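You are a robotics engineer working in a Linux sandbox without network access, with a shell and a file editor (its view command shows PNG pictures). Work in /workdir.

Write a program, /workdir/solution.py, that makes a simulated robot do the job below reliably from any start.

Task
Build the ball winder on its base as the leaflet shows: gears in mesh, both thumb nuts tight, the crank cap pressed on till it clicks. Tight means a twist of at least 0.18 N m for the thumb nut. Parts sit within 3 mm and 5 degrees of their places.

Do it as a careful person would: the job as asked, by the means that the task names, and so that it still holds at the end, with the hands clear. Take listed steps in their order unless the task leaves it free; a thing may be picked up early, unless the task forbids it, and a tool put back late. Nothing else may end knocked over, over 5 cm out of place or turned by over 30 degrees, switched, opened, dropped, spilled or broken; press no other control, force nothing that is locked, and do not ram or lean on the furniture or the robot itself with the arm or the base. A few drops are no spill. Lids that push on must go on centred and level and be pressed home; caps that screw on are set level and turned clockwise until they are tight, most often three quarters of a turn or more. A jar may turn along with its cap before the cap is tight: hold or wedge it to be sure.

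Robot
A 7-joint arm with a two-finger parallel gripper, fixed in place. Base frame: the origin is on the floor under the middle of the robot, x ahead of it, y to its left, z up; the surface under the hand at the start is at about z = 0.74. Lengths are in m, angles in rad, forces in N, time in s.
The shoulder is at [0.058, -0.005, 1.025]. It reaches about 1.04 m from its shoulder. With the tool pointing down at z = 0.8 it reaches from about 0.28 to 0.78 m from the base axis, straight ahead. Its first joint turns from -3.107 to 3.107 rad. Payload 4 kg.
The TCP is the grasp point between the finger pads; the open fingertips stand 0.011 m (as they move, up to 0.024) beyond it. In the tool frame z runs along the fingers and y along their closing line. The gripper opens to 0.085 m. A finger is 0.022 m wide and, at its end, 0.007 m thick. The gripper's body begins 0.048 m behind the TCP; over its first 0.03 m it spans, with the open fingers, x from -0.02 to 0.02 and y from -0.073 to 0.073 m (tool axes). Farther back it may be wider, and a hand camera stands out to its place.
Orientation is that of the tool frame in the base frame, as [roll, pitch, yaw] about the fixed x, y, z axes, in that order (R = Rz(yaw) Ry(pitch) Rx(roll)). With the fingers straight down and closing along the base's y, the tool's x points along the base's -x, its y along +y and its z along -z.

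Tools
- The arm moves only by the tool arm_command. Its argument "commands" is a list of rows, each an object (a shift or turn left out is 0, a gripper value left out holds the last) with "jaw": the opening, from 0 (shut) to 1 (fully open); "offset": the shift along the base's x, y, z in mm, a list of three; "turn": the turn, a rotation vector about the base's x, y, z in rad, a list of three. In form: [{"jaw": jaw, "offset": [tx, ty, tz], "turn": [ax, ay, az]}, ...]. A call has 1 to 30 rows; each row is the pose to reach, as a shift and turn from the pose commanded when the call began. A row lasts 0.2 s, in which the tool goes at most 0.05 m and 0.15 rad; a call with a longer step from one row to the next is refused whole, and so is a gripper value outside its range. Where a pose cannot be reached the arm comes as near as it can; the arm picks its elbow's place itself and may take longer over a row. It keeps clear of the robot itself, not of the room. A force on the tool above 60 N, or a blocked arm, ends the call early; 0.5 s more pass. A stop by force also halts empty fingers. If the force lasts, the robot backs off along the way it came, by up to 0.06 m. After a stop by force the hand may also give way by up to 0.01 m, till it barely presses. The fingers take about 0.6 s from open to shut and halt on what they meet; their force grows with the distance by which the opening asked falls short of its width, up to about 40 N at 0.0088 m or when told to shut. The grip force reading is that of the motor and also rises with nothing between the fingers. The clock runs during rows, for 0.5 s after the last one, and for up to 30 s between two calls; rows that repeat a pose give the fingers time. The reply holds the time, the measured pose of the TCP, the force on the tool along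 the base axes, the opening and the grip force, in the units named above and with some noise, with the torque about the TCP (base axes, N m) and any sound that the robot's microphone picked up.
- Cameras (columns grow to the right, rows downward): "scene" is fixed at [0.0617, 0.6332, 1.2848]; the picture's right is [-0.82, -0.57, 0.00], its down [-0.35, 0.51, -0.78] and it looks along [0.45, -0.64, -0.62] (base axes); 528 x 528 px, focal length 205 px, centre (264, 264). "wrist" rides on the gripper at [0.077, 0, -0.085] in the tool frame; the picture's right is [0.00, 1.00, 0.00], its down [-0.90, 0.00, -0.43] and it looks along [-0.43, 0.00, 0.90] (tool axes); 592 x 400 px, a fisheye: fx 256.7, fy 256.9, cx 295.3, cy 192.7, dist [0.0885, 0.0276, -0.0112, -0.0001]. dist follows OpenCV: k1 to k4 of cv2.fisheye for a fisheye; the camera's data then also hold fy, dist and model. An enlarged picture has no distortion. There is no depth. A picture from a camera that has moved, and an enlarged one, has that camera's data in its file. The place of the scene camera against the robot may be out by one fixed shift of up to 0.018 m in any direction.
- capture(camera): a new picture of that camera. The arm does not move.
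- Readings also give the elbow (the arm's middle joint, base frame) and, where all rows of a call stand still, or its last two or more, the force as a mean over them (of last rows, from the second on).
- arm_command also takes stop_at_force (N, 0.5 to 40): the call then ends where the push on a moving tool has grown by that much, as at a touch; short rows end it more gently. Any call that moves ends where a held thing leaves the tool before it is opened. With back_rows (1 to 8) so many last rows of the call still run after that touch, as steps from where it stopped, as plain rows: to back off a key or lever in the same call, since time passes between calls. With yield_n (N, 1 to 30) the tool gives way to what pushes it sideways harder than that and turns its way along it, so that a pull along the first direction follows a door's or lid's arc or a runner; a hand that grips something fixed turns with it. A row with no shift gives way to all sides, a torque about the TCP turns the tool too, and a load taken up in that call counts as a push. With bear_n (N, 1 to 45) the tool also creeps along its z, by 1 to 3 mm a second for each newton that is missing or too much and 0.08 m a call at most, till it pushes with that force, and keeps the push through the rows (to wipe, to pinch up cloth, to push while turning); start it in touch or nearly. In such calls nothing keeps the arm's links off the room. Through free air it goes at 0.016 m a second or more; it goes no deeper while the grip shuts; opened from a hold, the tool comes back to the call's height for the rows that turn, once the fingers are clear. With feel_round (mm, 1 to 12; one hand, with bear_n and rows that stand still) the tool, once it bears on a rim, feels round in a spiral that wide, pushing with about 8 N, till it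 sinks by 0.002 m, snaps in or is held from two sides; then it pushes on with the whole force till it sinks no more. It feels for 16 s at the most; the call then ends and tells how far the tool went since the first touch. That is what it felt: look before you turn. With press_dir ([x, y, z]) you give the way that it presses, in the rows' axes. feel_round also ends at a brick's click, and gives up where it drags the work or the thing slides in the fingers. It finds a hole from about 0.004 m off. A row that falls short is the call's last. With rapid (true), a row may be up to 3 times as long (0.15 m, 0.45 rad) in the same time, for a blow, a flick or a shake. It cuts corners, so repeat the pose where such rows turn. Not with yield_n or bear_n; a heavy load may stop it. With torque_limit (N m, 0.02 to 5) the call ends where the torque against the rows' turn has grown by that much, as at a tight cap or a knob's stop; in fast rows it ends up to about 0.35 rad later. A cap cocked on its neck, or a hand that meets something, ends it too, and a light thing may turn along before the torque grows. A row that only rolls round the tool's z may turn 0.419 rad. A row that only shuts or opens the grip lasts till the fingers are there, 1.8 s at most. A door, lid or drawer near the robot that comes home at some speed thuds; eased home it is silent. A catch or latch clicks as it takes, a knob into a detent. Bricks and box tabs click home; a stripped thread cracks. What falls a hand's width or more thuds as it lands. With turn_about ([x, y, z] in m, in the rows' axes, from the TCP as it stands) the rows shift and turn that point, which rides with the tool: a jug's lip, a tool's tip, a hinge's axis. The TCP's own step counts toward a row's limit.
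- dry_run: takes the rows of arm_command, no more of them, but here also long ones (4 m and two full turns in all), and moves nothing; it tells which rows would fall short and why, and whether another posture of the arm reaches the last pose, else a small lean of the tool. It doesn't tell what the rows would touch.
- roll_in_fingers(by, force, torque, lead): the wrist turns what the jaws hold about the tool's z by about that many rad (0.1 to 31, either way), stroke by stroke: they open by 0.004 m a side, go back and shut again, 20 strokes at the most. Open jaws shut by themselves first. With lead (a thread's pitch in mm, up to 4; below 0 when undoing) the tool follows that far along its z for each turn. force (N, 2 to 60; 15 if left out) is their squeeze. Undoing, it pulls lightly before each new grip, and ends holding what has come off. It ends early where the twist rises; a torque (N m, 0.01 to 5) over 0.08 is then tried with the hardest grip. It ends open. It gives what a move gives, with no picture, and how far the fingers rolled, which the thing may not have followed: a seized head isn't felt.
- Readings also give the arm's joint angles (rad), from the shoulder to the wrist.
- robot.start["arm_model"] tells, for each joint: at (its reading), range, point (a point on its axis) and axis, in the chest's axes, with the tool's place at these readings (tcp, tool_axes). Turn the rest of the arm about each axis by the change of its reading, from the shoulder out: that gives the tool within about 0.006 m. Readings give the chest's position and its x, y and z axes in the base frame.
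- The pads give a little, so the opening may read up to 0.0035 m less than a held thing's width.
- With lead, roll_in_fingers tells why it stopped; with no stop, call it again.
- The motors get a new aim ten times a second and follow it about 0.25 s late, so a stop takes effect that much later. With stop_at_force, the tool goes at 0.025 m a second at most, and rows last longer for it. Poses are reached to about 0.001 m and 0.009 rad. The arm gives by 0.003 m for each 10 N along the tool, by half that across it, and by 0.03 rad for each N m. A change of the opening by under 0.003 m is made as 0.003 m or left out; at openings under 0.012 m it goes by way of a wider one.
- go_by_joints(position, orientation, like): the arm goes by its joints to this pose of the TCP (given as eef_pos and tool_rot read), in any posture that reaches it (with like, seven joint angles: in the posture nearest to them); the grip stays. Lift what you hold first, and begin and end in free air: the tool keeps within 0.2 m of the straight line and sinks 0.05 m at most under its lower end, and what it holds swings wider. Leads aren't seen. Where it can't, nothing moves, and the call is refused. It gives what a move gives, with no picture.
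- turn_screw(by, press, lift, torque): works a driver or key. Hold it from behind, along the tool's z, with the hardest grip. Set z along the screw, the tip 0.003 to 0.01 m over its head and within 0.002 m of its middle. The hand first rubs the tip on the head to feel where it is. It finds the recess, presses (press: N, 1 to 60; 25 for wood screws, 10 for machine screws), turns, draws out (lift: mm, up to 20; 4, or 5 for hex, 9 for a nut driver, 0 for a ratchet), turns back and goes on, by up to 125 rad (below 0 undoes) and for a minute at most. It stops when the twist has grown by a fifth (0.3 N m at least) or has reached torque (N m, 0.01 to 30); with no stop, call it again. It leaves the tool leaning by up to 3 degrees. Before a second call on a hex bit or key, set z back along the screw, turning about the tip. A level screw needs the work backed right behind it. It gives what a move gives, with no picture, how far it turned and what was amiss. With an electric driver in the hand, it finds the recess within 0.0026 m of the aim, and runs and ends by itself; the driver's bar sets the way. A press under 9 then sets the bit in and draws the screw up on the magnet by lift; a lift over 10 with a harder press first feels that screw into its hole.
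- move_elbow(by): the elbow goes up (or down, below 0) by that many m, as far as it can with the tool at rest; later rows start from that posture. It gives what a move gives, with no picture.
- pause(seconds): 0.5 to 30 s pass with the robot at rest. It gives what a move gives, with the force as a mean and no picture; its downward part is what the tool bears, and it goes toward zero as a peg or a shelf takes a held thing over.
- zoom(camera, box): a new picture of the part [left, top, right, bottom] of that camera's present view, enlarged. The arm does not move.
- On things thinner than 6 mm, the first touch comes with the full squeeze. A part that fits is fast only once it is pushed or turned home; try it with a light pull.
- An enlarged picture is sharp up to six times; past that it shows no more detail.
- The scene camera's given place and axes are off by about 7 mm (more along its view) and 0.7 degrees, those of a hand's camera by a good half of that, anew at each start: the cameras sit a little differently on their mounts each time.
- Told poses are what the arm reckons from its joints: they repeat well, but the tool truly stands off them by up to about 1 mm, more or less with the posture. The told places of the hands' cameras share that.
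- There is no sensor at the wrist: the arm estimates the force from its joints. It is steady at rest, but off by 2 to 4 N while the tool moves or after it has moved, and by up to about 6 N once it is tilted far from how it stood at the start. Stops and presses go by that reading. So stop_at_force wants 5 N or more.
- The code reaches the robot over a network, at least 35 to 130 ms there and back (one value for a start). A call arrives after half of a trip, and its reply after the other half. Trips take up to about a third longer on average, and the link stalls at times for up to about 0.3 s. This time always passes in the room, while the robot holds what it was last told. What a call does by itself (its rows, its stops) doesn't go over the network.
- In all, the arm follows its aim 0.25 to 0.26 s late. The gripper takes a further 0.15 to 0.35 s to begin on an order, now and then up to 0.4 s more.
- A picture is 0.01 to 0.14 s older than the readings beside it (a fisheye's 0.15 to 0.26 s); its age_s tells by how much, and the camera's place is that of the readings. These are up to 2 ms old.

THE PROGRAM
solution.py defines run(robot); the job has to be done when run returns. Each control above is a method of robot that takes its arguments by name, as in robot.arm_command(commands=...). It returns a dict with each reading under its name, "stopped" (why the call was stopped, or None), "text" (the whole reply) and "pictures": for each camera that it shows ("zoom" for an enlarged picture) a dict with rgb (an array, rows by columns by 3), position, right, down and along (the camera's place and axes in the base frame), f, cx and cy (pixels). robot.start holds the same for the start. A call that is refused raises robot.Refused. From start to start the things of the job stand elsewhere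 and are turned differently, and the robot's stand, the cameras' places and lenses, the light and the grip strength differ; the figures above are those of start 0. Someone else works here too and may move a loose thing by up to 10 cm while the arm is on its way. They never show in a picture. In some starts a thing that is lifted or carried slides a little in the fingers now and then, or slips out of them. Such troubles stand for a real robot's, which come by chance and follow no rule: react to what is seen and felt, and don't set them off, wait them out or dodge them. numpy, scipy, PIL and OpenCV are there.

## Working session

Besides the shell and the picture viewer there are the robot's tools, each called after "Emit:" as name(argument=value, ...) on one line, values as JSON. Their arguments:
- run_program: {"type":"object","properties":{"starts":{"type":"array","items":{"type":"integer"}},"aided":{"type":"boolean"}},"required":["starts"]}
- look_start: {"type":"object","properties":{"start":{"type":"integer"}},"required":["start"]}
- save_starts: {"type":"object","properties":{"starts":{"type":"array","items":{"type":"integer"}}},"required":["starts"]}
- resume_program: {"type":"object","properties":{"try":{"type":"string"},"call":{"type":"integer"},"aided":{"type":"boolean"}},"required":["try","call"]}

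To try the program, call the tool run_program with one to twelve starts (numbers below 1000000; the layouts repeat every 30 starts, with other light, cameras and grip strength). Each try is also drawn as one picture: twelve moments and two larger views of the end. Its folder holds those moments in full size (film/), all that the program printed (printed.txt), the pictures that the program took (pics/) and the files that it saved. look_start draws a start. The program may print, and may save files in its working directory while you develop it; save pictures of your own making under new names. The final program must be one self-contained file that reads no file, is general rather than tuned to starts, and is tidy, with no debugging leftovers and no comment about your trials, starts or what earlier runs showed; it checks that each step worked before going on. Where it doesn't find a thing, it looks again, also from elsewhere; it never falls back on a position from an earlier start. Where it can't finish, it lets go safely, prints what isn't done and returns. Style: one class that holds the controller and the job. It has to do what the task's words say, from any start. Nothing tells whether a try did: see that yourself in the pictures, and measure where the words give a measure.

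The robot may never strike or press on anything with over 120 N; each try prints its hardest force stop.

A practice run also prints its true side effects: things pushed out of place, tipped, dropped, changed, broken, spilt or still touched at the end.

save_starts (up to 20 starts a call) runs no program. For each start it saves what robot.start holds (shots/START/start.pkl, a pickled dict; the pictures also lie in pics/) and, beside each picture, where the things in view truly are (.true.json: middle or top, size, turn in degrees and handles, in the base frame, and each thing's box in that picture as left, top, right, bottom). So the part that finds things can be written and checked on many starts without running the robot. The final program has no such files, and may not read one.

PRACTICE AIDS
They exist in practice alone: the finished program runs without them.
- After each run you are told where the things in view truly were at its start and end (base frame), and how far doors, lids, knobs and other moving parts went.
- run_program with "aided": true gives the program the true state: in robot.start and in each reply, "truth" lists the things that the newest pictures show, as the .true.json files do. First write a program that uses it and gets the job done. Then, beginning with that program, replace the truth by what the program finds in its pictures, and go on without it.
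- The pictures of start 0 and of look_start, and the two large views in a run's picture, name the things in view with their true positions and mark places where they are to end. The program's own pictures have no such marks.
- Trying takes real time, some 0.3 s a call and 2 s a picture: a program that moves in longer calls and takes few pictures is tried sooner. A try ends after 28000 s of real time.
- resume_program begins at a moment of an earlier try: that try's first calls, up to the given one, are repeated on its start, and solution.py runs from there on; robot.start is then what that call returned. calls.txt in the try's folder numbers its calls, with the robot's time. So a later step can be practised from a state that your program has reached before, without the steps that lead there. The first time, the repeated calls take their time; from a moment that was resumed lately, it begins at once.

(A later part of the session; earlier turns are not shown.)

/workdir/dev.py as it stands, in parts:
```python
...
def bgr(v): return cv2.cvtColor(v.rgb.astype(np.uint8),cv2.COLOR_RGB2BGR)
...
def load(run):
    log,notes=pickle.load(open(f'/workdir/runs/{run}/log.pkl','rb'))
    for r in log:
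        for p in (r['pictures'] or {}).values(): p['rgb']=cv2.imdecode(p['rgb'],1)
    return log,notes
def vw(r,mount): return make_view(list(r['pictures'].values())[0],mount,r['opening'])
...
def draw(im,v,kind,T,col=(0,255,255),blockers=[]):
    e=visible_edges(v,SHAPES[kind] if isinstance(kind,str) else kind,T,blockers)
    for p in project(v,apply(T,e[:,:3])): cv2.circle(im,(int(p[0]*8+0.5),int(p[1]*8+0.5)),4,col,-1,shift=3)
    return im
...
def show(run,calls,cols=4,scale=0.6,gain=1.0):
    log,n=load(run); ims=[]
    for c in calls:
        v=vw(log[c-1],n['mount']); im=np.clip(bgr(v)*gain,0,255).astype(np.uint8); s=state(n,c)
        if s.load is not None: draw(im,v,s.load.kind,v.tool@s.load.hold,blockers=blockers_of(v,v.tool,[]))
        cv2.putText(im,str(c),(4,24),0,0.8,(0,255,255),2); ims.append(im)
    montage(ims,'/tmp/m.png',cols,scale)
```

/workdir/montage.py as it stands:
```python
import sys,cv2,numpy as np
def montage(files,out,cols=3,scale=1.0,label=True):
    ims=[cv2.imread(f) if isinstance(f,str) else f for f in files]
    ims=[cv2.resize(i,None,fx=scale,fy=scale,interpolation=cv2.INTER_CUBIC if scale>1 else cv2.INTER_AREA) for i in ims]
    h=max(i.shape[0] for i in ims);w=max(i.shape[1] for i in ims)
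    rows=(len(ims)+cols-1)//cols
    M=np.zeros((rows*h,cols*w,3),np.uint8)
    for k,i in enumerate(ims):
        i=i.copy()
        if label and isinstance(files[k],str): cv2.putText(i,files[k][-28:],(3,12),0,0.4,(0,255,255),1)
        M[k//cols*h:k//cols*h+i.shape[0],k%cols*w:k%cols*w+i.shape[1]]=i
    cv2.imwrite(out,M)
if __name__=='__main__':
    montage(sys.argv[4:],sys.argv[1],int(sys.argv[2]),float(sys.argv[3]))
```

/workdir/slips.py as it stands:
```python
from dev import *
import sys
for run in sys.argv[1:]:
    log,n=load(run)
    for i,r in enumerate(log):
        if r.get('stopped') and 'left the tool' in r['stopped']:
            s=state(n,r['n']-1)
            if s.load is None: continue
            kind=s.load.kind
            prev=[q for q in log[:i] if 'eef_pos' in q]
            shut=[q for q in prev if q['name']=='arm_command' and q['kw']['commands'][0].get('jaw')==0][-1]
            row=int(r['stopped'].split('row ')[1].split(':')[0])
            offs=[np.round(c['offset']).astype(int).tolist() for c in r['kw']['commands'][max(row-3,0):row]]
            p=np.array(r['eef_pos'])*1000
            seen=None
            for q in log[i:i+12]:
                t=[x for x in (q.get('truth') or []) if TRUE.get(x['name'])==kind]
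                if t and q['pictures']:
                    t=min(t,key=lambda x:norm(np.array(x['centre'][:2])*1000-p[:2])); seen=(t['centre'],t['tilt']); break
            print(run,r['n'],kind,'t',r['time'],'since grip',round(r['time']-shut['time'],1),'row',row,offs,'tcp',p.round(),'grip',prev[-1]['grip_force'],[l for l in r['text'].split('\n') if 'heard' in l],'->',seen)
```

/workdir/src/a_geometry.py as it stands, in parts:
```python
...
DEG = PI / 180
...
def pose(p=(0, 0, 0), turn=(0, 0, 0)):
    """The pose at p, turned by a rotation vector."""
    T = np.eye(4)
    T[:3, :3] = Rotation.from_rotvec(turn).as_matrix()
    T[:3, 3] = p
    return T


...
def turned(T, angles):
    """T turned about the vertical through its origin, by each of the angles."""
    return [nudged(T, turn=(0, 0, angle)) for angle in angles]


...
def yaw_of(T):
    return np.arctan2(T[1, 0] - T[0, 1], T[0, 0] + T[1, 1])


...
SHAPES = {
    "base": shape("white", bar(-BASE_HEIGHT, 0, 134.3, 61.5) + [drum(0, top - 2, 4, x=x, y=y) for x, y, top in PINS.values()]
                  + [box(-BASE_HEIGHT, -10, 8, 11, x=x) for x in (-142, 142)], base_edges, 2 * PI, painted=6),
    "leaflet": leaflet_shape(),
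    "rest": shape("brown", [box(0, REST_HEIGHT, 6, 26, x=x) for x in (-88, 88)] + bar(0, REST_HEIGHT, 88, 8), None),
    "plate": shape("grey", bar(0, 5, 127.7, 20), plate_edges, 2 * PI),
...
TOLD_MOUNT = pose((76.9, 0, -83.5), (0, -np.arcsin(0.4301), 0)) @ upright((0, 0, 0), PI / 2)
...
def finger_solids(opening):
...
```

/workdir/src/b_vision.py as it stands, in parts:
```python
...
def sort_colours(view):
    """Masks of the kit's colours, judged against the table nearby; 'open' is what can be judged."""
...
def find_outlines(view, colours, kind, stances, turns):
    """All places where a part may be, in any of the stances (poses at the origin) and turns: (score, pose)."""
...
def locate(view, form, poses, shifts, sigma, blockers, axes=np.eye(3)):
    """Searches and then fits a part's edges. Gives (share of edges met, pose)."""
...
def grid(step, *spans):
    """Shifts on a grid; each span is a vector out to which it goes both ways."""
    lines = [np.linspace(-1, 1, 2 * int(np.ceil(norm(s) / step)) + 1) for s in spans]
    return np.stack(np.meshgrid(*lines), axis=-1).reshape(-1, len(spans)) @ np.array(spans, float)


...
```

```bash
cd /workdir && sed -n '/== crank/,$p' runs/024_start5/say.txt | grep -v "sight\|align\| load " | cut -c1-170; for s in 2 3; do echo; grep -v "sight\|align\| load \|stroke" runs/024_start$s/say.txt | grep -B9 -A8 TROUBLE | head -28 | cut -c1-190; done; head -5 runs/024_start7/say.txt;  python slips.py $(ls runs | grep 024) | cut -c1-260
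```

```text
[348] == crank large 29.5
[351] examine crank [0.65] [709.49 -49.45 740.  ] 79.8 moved [-0.56  0.1 ]
[351] take crank [651.37  -4.35 768.47 -95.87  -0.     0.  ] 39 True 45
[355] width 26.8 29.9
[356] held 0.75 [ 0.8   0.49 29.01] planned [-0.   -0.   28.47] turn [-0.12 -0.08  0.31]
[356] goal [544.07 -15.42 814.5   15.52   0.08   0.12]
[363] lower 0.2 [-1.7, -0.3, 4.4] 
[366] confirm crank 0.66 [-0.03 -0.21  0.63] -0.4
[366] == cap large 44
[369] examine cap [0.51, 0.76] [ 405.7 -151.9  740. ] -0.0 moved [-1.07  0.55]
[369] take cap [377.6  -23.72 767.84  -6.28  -0.    -0.  ] 32 True 56
[373] width 20.0 29.8
[374] held 0.84 [-0.18  0.08 27.69] planned [-0.   -0.   27.84] turn [ 0.05 -0.13  0.01]
[374] goal [545.07 -15.43 827.68  15.51   0.13  -0.05]
[381] lower -0.5 [-1.8, -0.1, 3.9] 
[382] press [-5.2, 0.7, 12.8] True
[386] confirm cap 0.82 [-0.04 -0.03  0.37] 0.0
[386] == cone small 30
[389] examine cone [0.84] [ 485.44 -254.65  740.  ] -0.0 moved [-0.04 -0.1 ]
[389] take cone [495.83 -30.9  813.74   0.9   -0.    -0.  ] 42 True 0
[393] width 29.9 30.3
[394] held 0.84 [-0.02  0.08 73.72] planned [-0.   -0.   73.74] turn [0.03 0.14 0.27]
[394] goal [527.26  -4.83 859.71   5.17  -0.14  -0.03]
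[401] lower -0.0 [-2.5, -0.5, 3.4] stopped in row 19: the force o
[404] confirm cone 0.77 [ 0.06 -0.07  0.35] -0.0
[404] == guide corner 0
[407] examine guide [0.52] [ 613.25 -486.13  740.  ] 0.6 moved [-0.6   0.44]
[407] take guide [735.01 -41.41 819.22  41.99   7.    -0.  ] 15 False 10
[411] width 4.0 26.5
[412] held 0.55 [-7.87  0.12 78.92] planned [-7.68 -0.   78.88] turn [ 0.44 -0.15 -2.49]
[412] put down guide 0 [677.96 -38.78 819.29   6.26   7.15  -0.13]
[416] TROUBLE the arm stopped on its way: None
[416] put down guide 0 [678.01 -38.73 819.29  -3.59   7.15  -0.12]
[424] lower 19.2 [-1.7, 1.6, 2.4] stopped in row 5: the force on
[430] elbow [-0.775, 0.862, -0.213, 1.075, 0.183, 1.052, -0.103]
[431] recovered [('guide', [590.0, -426.0], 0.99)]
[434] examine guide [0.55] [ 594.84 -428.45  740.  ] -41.9 moved [ 4.76 -2.52]
[434] take guide [685.29 -38.7  819.35  -3.25   0.    -0.  ] 15 True 0
[438] width 4.0 25.9
[439] held 0.48 [-0.05  0.06 79.35] planned [ 0.   -0.   79.35] turn [ 0.09 -0.11 -0.21]
[439] goal [572.3    1.82 835.34  -1.97   0.11  -0.09]
[453] lower -0.3 [-1.2, -0.7, 1.2] 
[456] confirm guide 0.62 [-0.38 -0.13 -1.73] 3.5

[236] width 25.6 20.9
[237] held 0.95 [-3.81  0.17 30.2 ] planned [-3.58 -0.   29.87] turn [-0.05  0.1  -0.33]
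[237] put down nut 0 [632.8  -72.16 769.57  -3.19  20.9    0.18]
[241] lower 0.2 [2.5, -0.4, 1.9] 
[246] examine nut [0.91] [ 255.73 -610.27  740.  ] 0.2 moved [ 0.16 -0.89]
[246] take nut [640.89 -72.22 770.53  -2.59   0.     0.  ] 38 True 26
[250] width 25.6 20.8
[251] held 0.94 [-0.42  0.15 29.93] planned [ 0.   -0.   30.53] turn [-0.07 -0.15  0.19]
[251] goal [605.38 -33.24 814.97   3.4    0.15   0.07]
[252] TROUBLE the nut has slipped out of the fingers
[256] recovered [('cap', [349.0, -611.0], 0.84), ('crank', [590.0, -492.0], 0.92), ('nut', [224.0, -640.0], 0.91), ('cone', [465.0, -578.0], 0.9), ('guide', [210.0, -684.0], 0.89)]
[259] examine nut [0.49] [ 223.22 -640.67  740.  ] 1.7 moved [-0.66  0.47]
[268] measure nut [ 223.88 -641.15  748.53]
[268] measured nut 0.0 [ 223.88 -641.15  748.53] 0 0
[279] elbow [-1.079, 0.241, 0.401, 1.888, -0.133, 0.897, 0.143]
[282] elbow [-1.164, 0.642, 0.354, 1.199, -0.279, 0.99, 0.18]
[283] map [('cap', [349.0, -611.0], 0.79), ('cone', [464.0, -577.0], 0.92), ('crank', [588.0, -494.0], 0.9), ('guide', [212.0, -685.0], 0.85), ('nut', [224.0, -639.0], np.float64(0.53))]
[286] examine nut [0.39] [ 223.24 -640.41  740.  ] 6.2 moved [-0.45  0.69]
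--
[322] measured nut 0.0 [ 223.9  -640.94  748.53] 0 0
[325] elbow [-0.81, 0.541, 0.353, 1.386, -0.25, 0.956, 0.187]
[332] elbow [-0.62, 0.176, 0.464, 1.969, -0.108, 0.883, 0.117]
[335] elbow [-1.019, 0.19, 0.744, 1.988, -0.187, 0.878, 0.211]
[338] elbow [-1.276, 0.564, 0.541, 1.388, -0.379, 0.984, 0.276]
[339] map [('cap', [349.0, -611.0], 0.68), ('cone', [465.0, -577.0], 0.92), ('guide', [211.0, -686.0], 0.89), ('crank', [624.0, -484.0], 0.84), ('nut', [223.0, -638.0], np.float64(0.2))]
[342] examine nut [0.42] [ 223.38 -640.26  740.  ] 6.4 moved [ 0.16 -1.77]
[351] measure nut [ 223.22 -638.49  748.53]
[351] measured nut 0.0 [ 223.22 -638.49  748.53] 0 0

[167] examine spacer [0.63, 0.45] [ 918.4  -135.68  740.  ] 0.0 moved [-0.13 -1.13]
[176] measure spacer [ 918.53 -134.55  754.75]
[176] measured spacer 0.0 [ 918.53 -134.55  754.75] 0 0
[187] elbow [-0.319, 0.171, 0.438, 1.976, -0.096, 0.873, 0.105]
[190] elbow [-0.407, 0.546, 0.403, 1.388, -0.283, 0.958, 0.213]
[191] map [('cap', [344.0, -111.0], 0.68), ('nut', [690.0, -194.0], 0.94), ('cone', [531.0, 58.0], 0.94), ('nut', [584.0, -126.0], 0.91), ('crank', [515.0, -243.0], 0.84), ('guide', [767.0, 
[194] examine spacer [0.6, 0.49] [237.01  80.7  740.  ] 0.0 moved [1.13 1.23]
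[203] measure cap [235.88  79.47 749.93]
[203] measured spacer 0.0 [235.88  79.47 749.93] 0 0
[203] TROUBLE no spacer was found
Traceback (most recent call last):
  File "solution.py", line 1542, in run
    _run(tap)
    ~~~~^^^^^
  File "solution.py", line 1492, in run
    WinderBuilder(robot).build()
    ~~~~~~~~~~~~~~~~~~~~~~~~~~^^
  File "solution.py", line 1479, in build
[3] joints [-0.108, 0.38, -0.14, 1.651, 0.068, 0.904, -0.056]
[12] elbow [0.499, 0.408, -0.405, 1.644, 0.222, 0.922, -0.19]
[17] elbow [-1.292, 0.384, 0.398, 1.663, -0.208, 0.923, 0.188]
[21] elbow [1.203, 0.424, -0.525, 1.648, 0.288, 0.925, -0.251]
Traceback (most recent call last):
024_start2 252 nut t 527.7 since grip 2.0 row 5 [[0, 0, 30], [18, 8, 30], [36, 16, 30]] tcp [ 278. -601.  799.] grip 20.8 [] -> ([0.223, -0.64, 0.747], 180)
```

```bash
cd /workdir && cat > /tmp/v4.py <<'E'
from dev import *
log,n=load('024_start7')
ims=[]
for i,r in enumerate(log[:12]):
    if r['name']=='zoom':
        v0=vw(log[i-2],TOLD_MOUNT); v=vw(r,TOLD_MOUNT)
        score,guess=find_outlines(v0,sort_colours(v0),'base',[pose((0,0,756))],36)[0]
        turns=np.add.outer((0, 180), np.arange(-5, 5.1)).ravel()
        f=[(finger_solids(v.opening), v.tool, 5)]
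        sh,T=locate(v,SHAPES['base'],turned(guess,turns*DEG),grid(1.0,(24,0,0),(0,24,0)),[3,3,3,.005,.005,.02],f)
        print(score,guess[:3,3],yaw_of(guess)/DEG,sh,T[:3,3],yaw_of(T)/DEG)
        ims.append(draw(bgr(v),v,'base',T,blockers=f))
montage(ims,'/tmp/m.png',2,1)
E
python /tmp/v4.py
```

```text
0.9245721883169232 [584.9   98.77 756.  ] 89.99999999999999 0.4855305466237942 [585.43  94.16 755.4 ] -90.04706739012569
0.7718566175162848 [579.32 109.18 756.  ] 89.99999999999999 0.463884430176565 [585.74  94.16 755.84] -90.0903169063956
```

View /tmp/m.png

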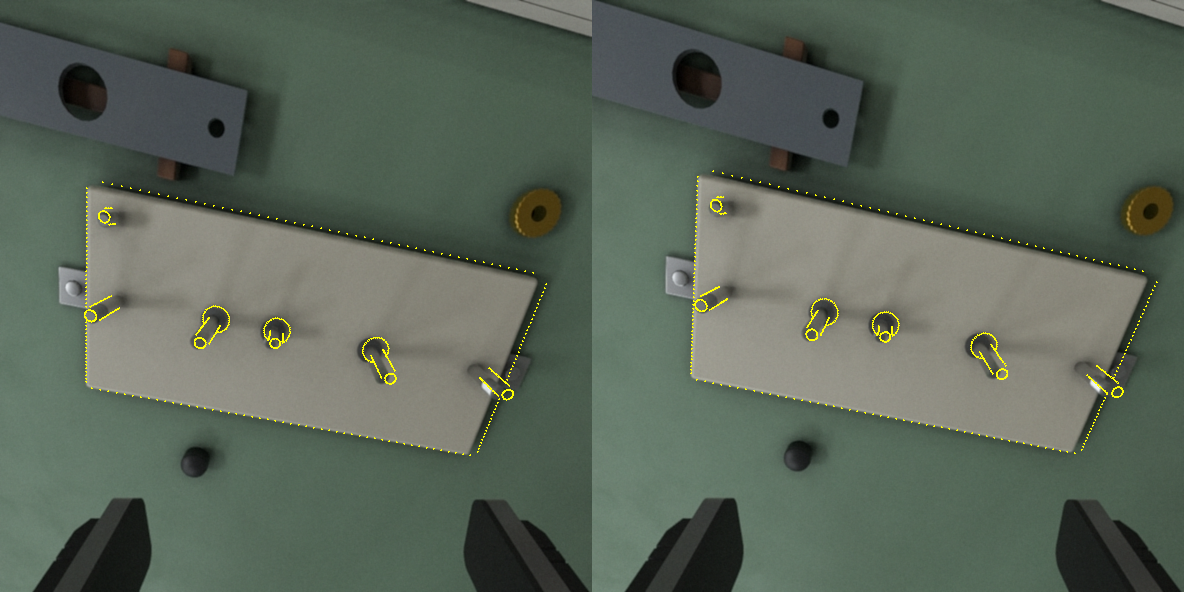

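```bash
cd /workdir && sed -n '/== guide/,$p' runs/024_start5/say.txt | cut -c1-170 | sed -n '5,22p;29,50p'; cat > /tmp/c1.py <<'E'
from dev import *
import sys
log,n=load(sys.argv[1])
for r in log[int(sys.argv[2])-1:int(sys.argv[3])]:
    if r['name']=='arm_command':
        c=r['kw']['commands']; print(r['n'],len(c),np.round(c[-1].get('offset',0),1),np.round(c[-1]['turn'],2),r['eef_pos'],r['wrist_force'],r['joint angles'],(r['stopped'] or '')[:40],[l[:150] for l in r['text'].split('\n') if not l.startswith(('time','eef','tool_rot','wrist_f','moment','grip','joint ang','elbow','chest','stopped','mean'))])
E
python /tmp/c1.py 024_start5 412 424
```

```text
[412] held 0.55 [-7.87  0.12 78.92] planned [-7.68 -0.   78.88] turn [ 0.44 -0.15 -2.49]
[412] put down guide 0 [677.96 -38.78 819.29   6.26   7.15  -0.13]
[415] load 0.55 0.42 [0.01 0.24 0.  ] -5.2 | free 0.55 [-22.93   0.1   -8.98] [ -1.3  -16.07   5.19]
[415] sight 0.0 [0. 0. 0.]
[415] align [-0.87  1.02 -9.21] [ 6.31  6.47 90.45]
[416] TROUBLE the arm stopped on its way: None
[416] put down guide 0 [678.01 -38.73 819.29  -3.59   7.15  -0.12]
[418] load 0.55 0.35 [-0.15 -0.03 -0.02] -0.8 | free 0.55 [-22.8   -0.16  -8.74] [ -0.13 -15.4    0.79]
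[418] sight 0.0 [0. 0. 0.]
[418] align [ -1.71   1.2  -11.48] [-138.28 -203.4  -239.6 ]
[420] load 0.55 0.48 [-0.09 -0.06  0.02] 2.7 | free 0.59 [-13.17  -0.12  -5.69] [ 1.16 -8.39 -2.27]
[420] sight 0.0 [0. 0. 0.]
[420] align [-0.78 -0.97  0.91] [ -2.79   8.64 -58.26]
[422] load 0.55 0.53 [-0.   -0.03 -0.  ] -0.1 | free 0.53 [-10.26  -0.09  -3.99] [-0.09 -6.26  0.2 ]
[422] sight 0.0 [0. 0. 0.]
[422] align [-1.22 -1.24  0.87] [0.64 8.04 3.12]
[424] lower 19.2 [-1.7, 1.6, 2.4] stopped in row 5: the force on
[430] elbow [-0.775, 0.862, -0.213, 1.075, 0.183, 1.052, -0.103]
[442] load 0.48 0.64 [ 0.09 -0.    0.  ] -4.5 | free 0.67 [ 0.02 -0.03  0.62] [-0.06  2.44  4.57]
[442] sight 0.78 [-0.35 -0.11  0.  ]
[442] align [-1.11  0.32 -0.21] [-2.16 -1.34 79.34]
[444] load 0.48 0.57 [-0.    0.03 -0.  ] -0.1 | free 0.64 [-0.26 -0.03  1.15] [-0.09  2.73 -0.01]
[444] sight 0.87 [-0.39 -0.05 -0.  ]
[444] align [0.81 0.37 0.74] [-2.05 -0.83  3.17]
[447] load 0.48 0.64 [ 0.01 -0.02  0.  ] -1.5 | free 0.7 [-0.28 -0.02  1.2 ] [-0.22  2.65  1.4 ]
[447] sight 0.81 [-0.37  0.09 -0.  ]
[447] align [-0.43 -0.52  0.07] [-1.85 -0.38 29.07]
[449] load 0.48 0.57 [-0.    0.02 -0.  ] 4.4 | free 0.66 [-0.01  0.    0.45] [-0.07  2.53 -4.34]
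[449] sight 0.86 [-0.28 -0.14 -0.  ]
[449] align [ 0.04  0.24 -0.13] [ -1.69  -0.28 -81.53]
[451] load 0.48 0.68 [ 0. -0. -0.] -2.9 | free 0.69 [-0.26 -0.01  1.15] [-0.08  2.61  2.89]
[451] sight 0.88 [-0.52 -0.21 -0.  ]
[451] align [ 0.07 -0.15 -0.32] [ 5.14  0.25 48.97]
[453] lower -0.3 [-1.2, -0.7, 1.2] 
[456] sight 0.78 [-0.31 -0.05 -0.  ]
[456] confirm guide 0.62 [-0.38 -0.13 -1.73] 3.5
413 10 [-22.7  61.5  30. ] [-0.   -0.   -0.58] [0.5886, -0.4242, 0.8485] [-1.2, -1.1, -0.1] [-0.853, 1.0, -0.435, 0.967, 0.398, 1.114, -0.093]  ["joints allow a turn about the tool's z of: [3.491, -3.316]"]
414 3 [  0.   0. -10.] [0. 0. 0.] [0.5897, -0.4251, 0.8482] [-3.6, -0.3, 9.7] [-0.852, 1.002, -0.431, 0.965, 0.398, 1.11, -0.093]  ["joints allow a turn about the tool's z of: [3.491, -3.491]"]
416 3 [-0.9  1.  -9.2] [0.01 0.01 0.09] [0.5905, -0.4263, 0.8482] [-3.9, -0.2, 21.4] [-0.867, 1.009, -0.456, 0.962, 0.407, 1.108, -0.003]  ["joints allow a turn about the tool's z of: [3.491, -3.316]"]
417 3 [ 0.   0.  -8.9] [0. 0. 0.] [0.5931, -0.4276, 0.8479] [-4.6, 2.3, 30.8] [-0.864, 1.009, -0.452, 0.96, 0.407, 1.098, -0.007]  ["joints allow a turn about the tool's z of: [3.665, -3.316]"]
419 5 [ -1.7   1.2 -11.5] [-0.14 -0.2  -0.24] [0.5925, -0.4255, 0.8357] [-2.9, 1.4, 30.0] [-0.836, 0.859, -0.305, 1.374, 0.454, 0.571, -0.375]  ["joints allow a turn about the tool's z of: [3.665, -3.84]"]
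421 3 [-0.8 -1.   0.9] [-0.    0.01 -0.06] [0.593, -0.4255, 0.8356] [-2.8, 3.5, 28.1] [-0.796, 0.853, -0.26, 1.374, 0.449, 0.571, -0.447]  ["joints allow a turn about the tool's z of: [3.665, -4.014]"]
423 3 [-1.2 -1.2  0.9] [0.   0.01 0.  ] [0.5934, -0.4263, 0.8354] [-0.3, 3.7, 26.6] [-0.799, 0.857, -0.267, 1.361, 0.447, 0.586, -0.433]  ["joints allow a turn about the tool's z of: [3.665, -3.84]"]
424 13 [  0.   0. -20.] [0. 0. 0.] [0.5937, -0.4269, 0.8358] [-1.7, 1.6, 2.4] [-0.798, 0.857, -0.262, 1.36, 0.44, 0.586, -0.429] stopped in row 5: the force on the tool  ["joints allow a turn about the tool's z of: [3.665, -3.84]"]
```

```bash
cd /workdir && python - <<'E'
from dev import *
log,n=load('024_start5')
for c in (412,415,418,420,422,431): print(c,[(t['centre'],t['yaw'],t['tilt'],t['foot_top_z']) for t in log[c-1]['truth'] if t['name']=='yarn guide'], log[c-1]['opening'])
show('024_start5',[407,412,415,418,420,442],3,0.8,1.3)
E
```

```text
412 [([0.613, -0.486, 0.791], -90.0, 0, [0.74, 0.841])] 4.0
415 [([0.592, -0.427, 0.791], -122.0, 0, [0.74, 0.841])] 4.0
418 [([0.594, -0.428, 0.791], -118.0, 2, [0.74, 0.842])] 4.0
420 [([0.596, -0.428, 0.791], -130.0, 2, [0.74, 0.842])] 4.0
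422 [([0.596, -0.429, 0.791], -133.0, 2, [0.74, 0.842])] 4.0
431 [([0.595, -0.428, 0.791], -134.0, 0, [0.74, 0.841])] 85.1
```

View /tmp/m.png

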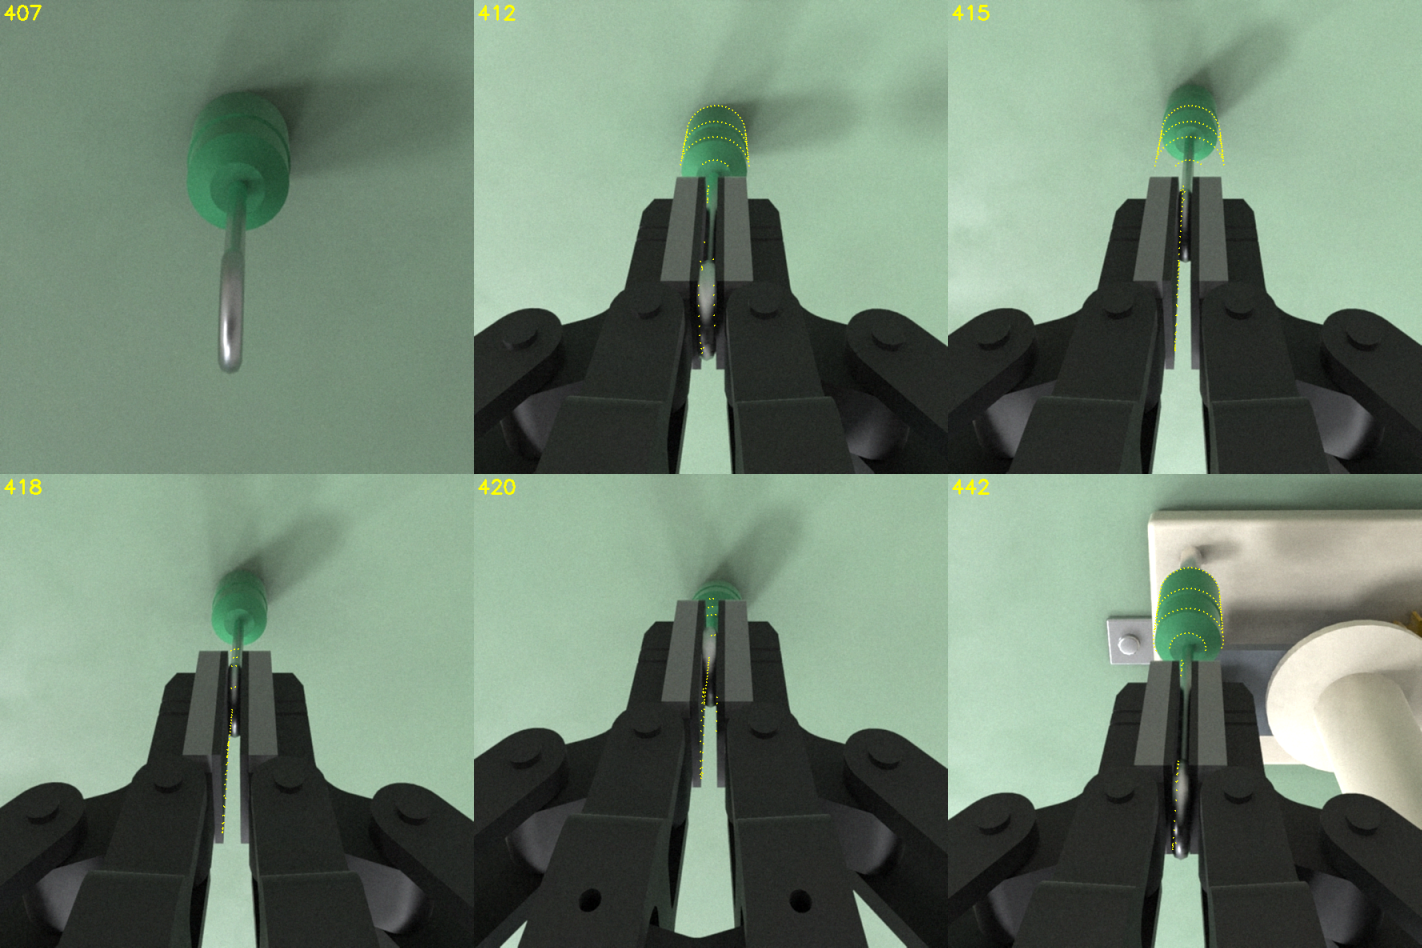

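```bash
cd /workdir && cat >> dev.py <<'E'
PAL={'table':(60,110,60),'white':(255,255,255),'grey':(200,140,120),'black':(0,0,0),'red':(0,0,255),'yellow':(0,230,255),'blue':(255,0,0),'green':(0,255,0)}
def classes(v):
    c=sort_colours(v); im=np.full(v.rgb.shape,(160,60,160),np.uint8)
    for k,col in PAL.items(): im[c[k]]=col
    return im
E
python - <<'E'
from dev import *
ims=[]
for run,cs in (('024_start5',(386,456)),('023_start6',(462,)),('024_start2',(262,)),('024_start3',(170,197))):
    log,n=load(run)
    for c in cs:
        v=vw(log[c-1],n['mount']); ims+= [bgr(v),classes(v)]
montage(ims,'/tmp/m.png',4,0.62)
E
```

```text
(no output)
```

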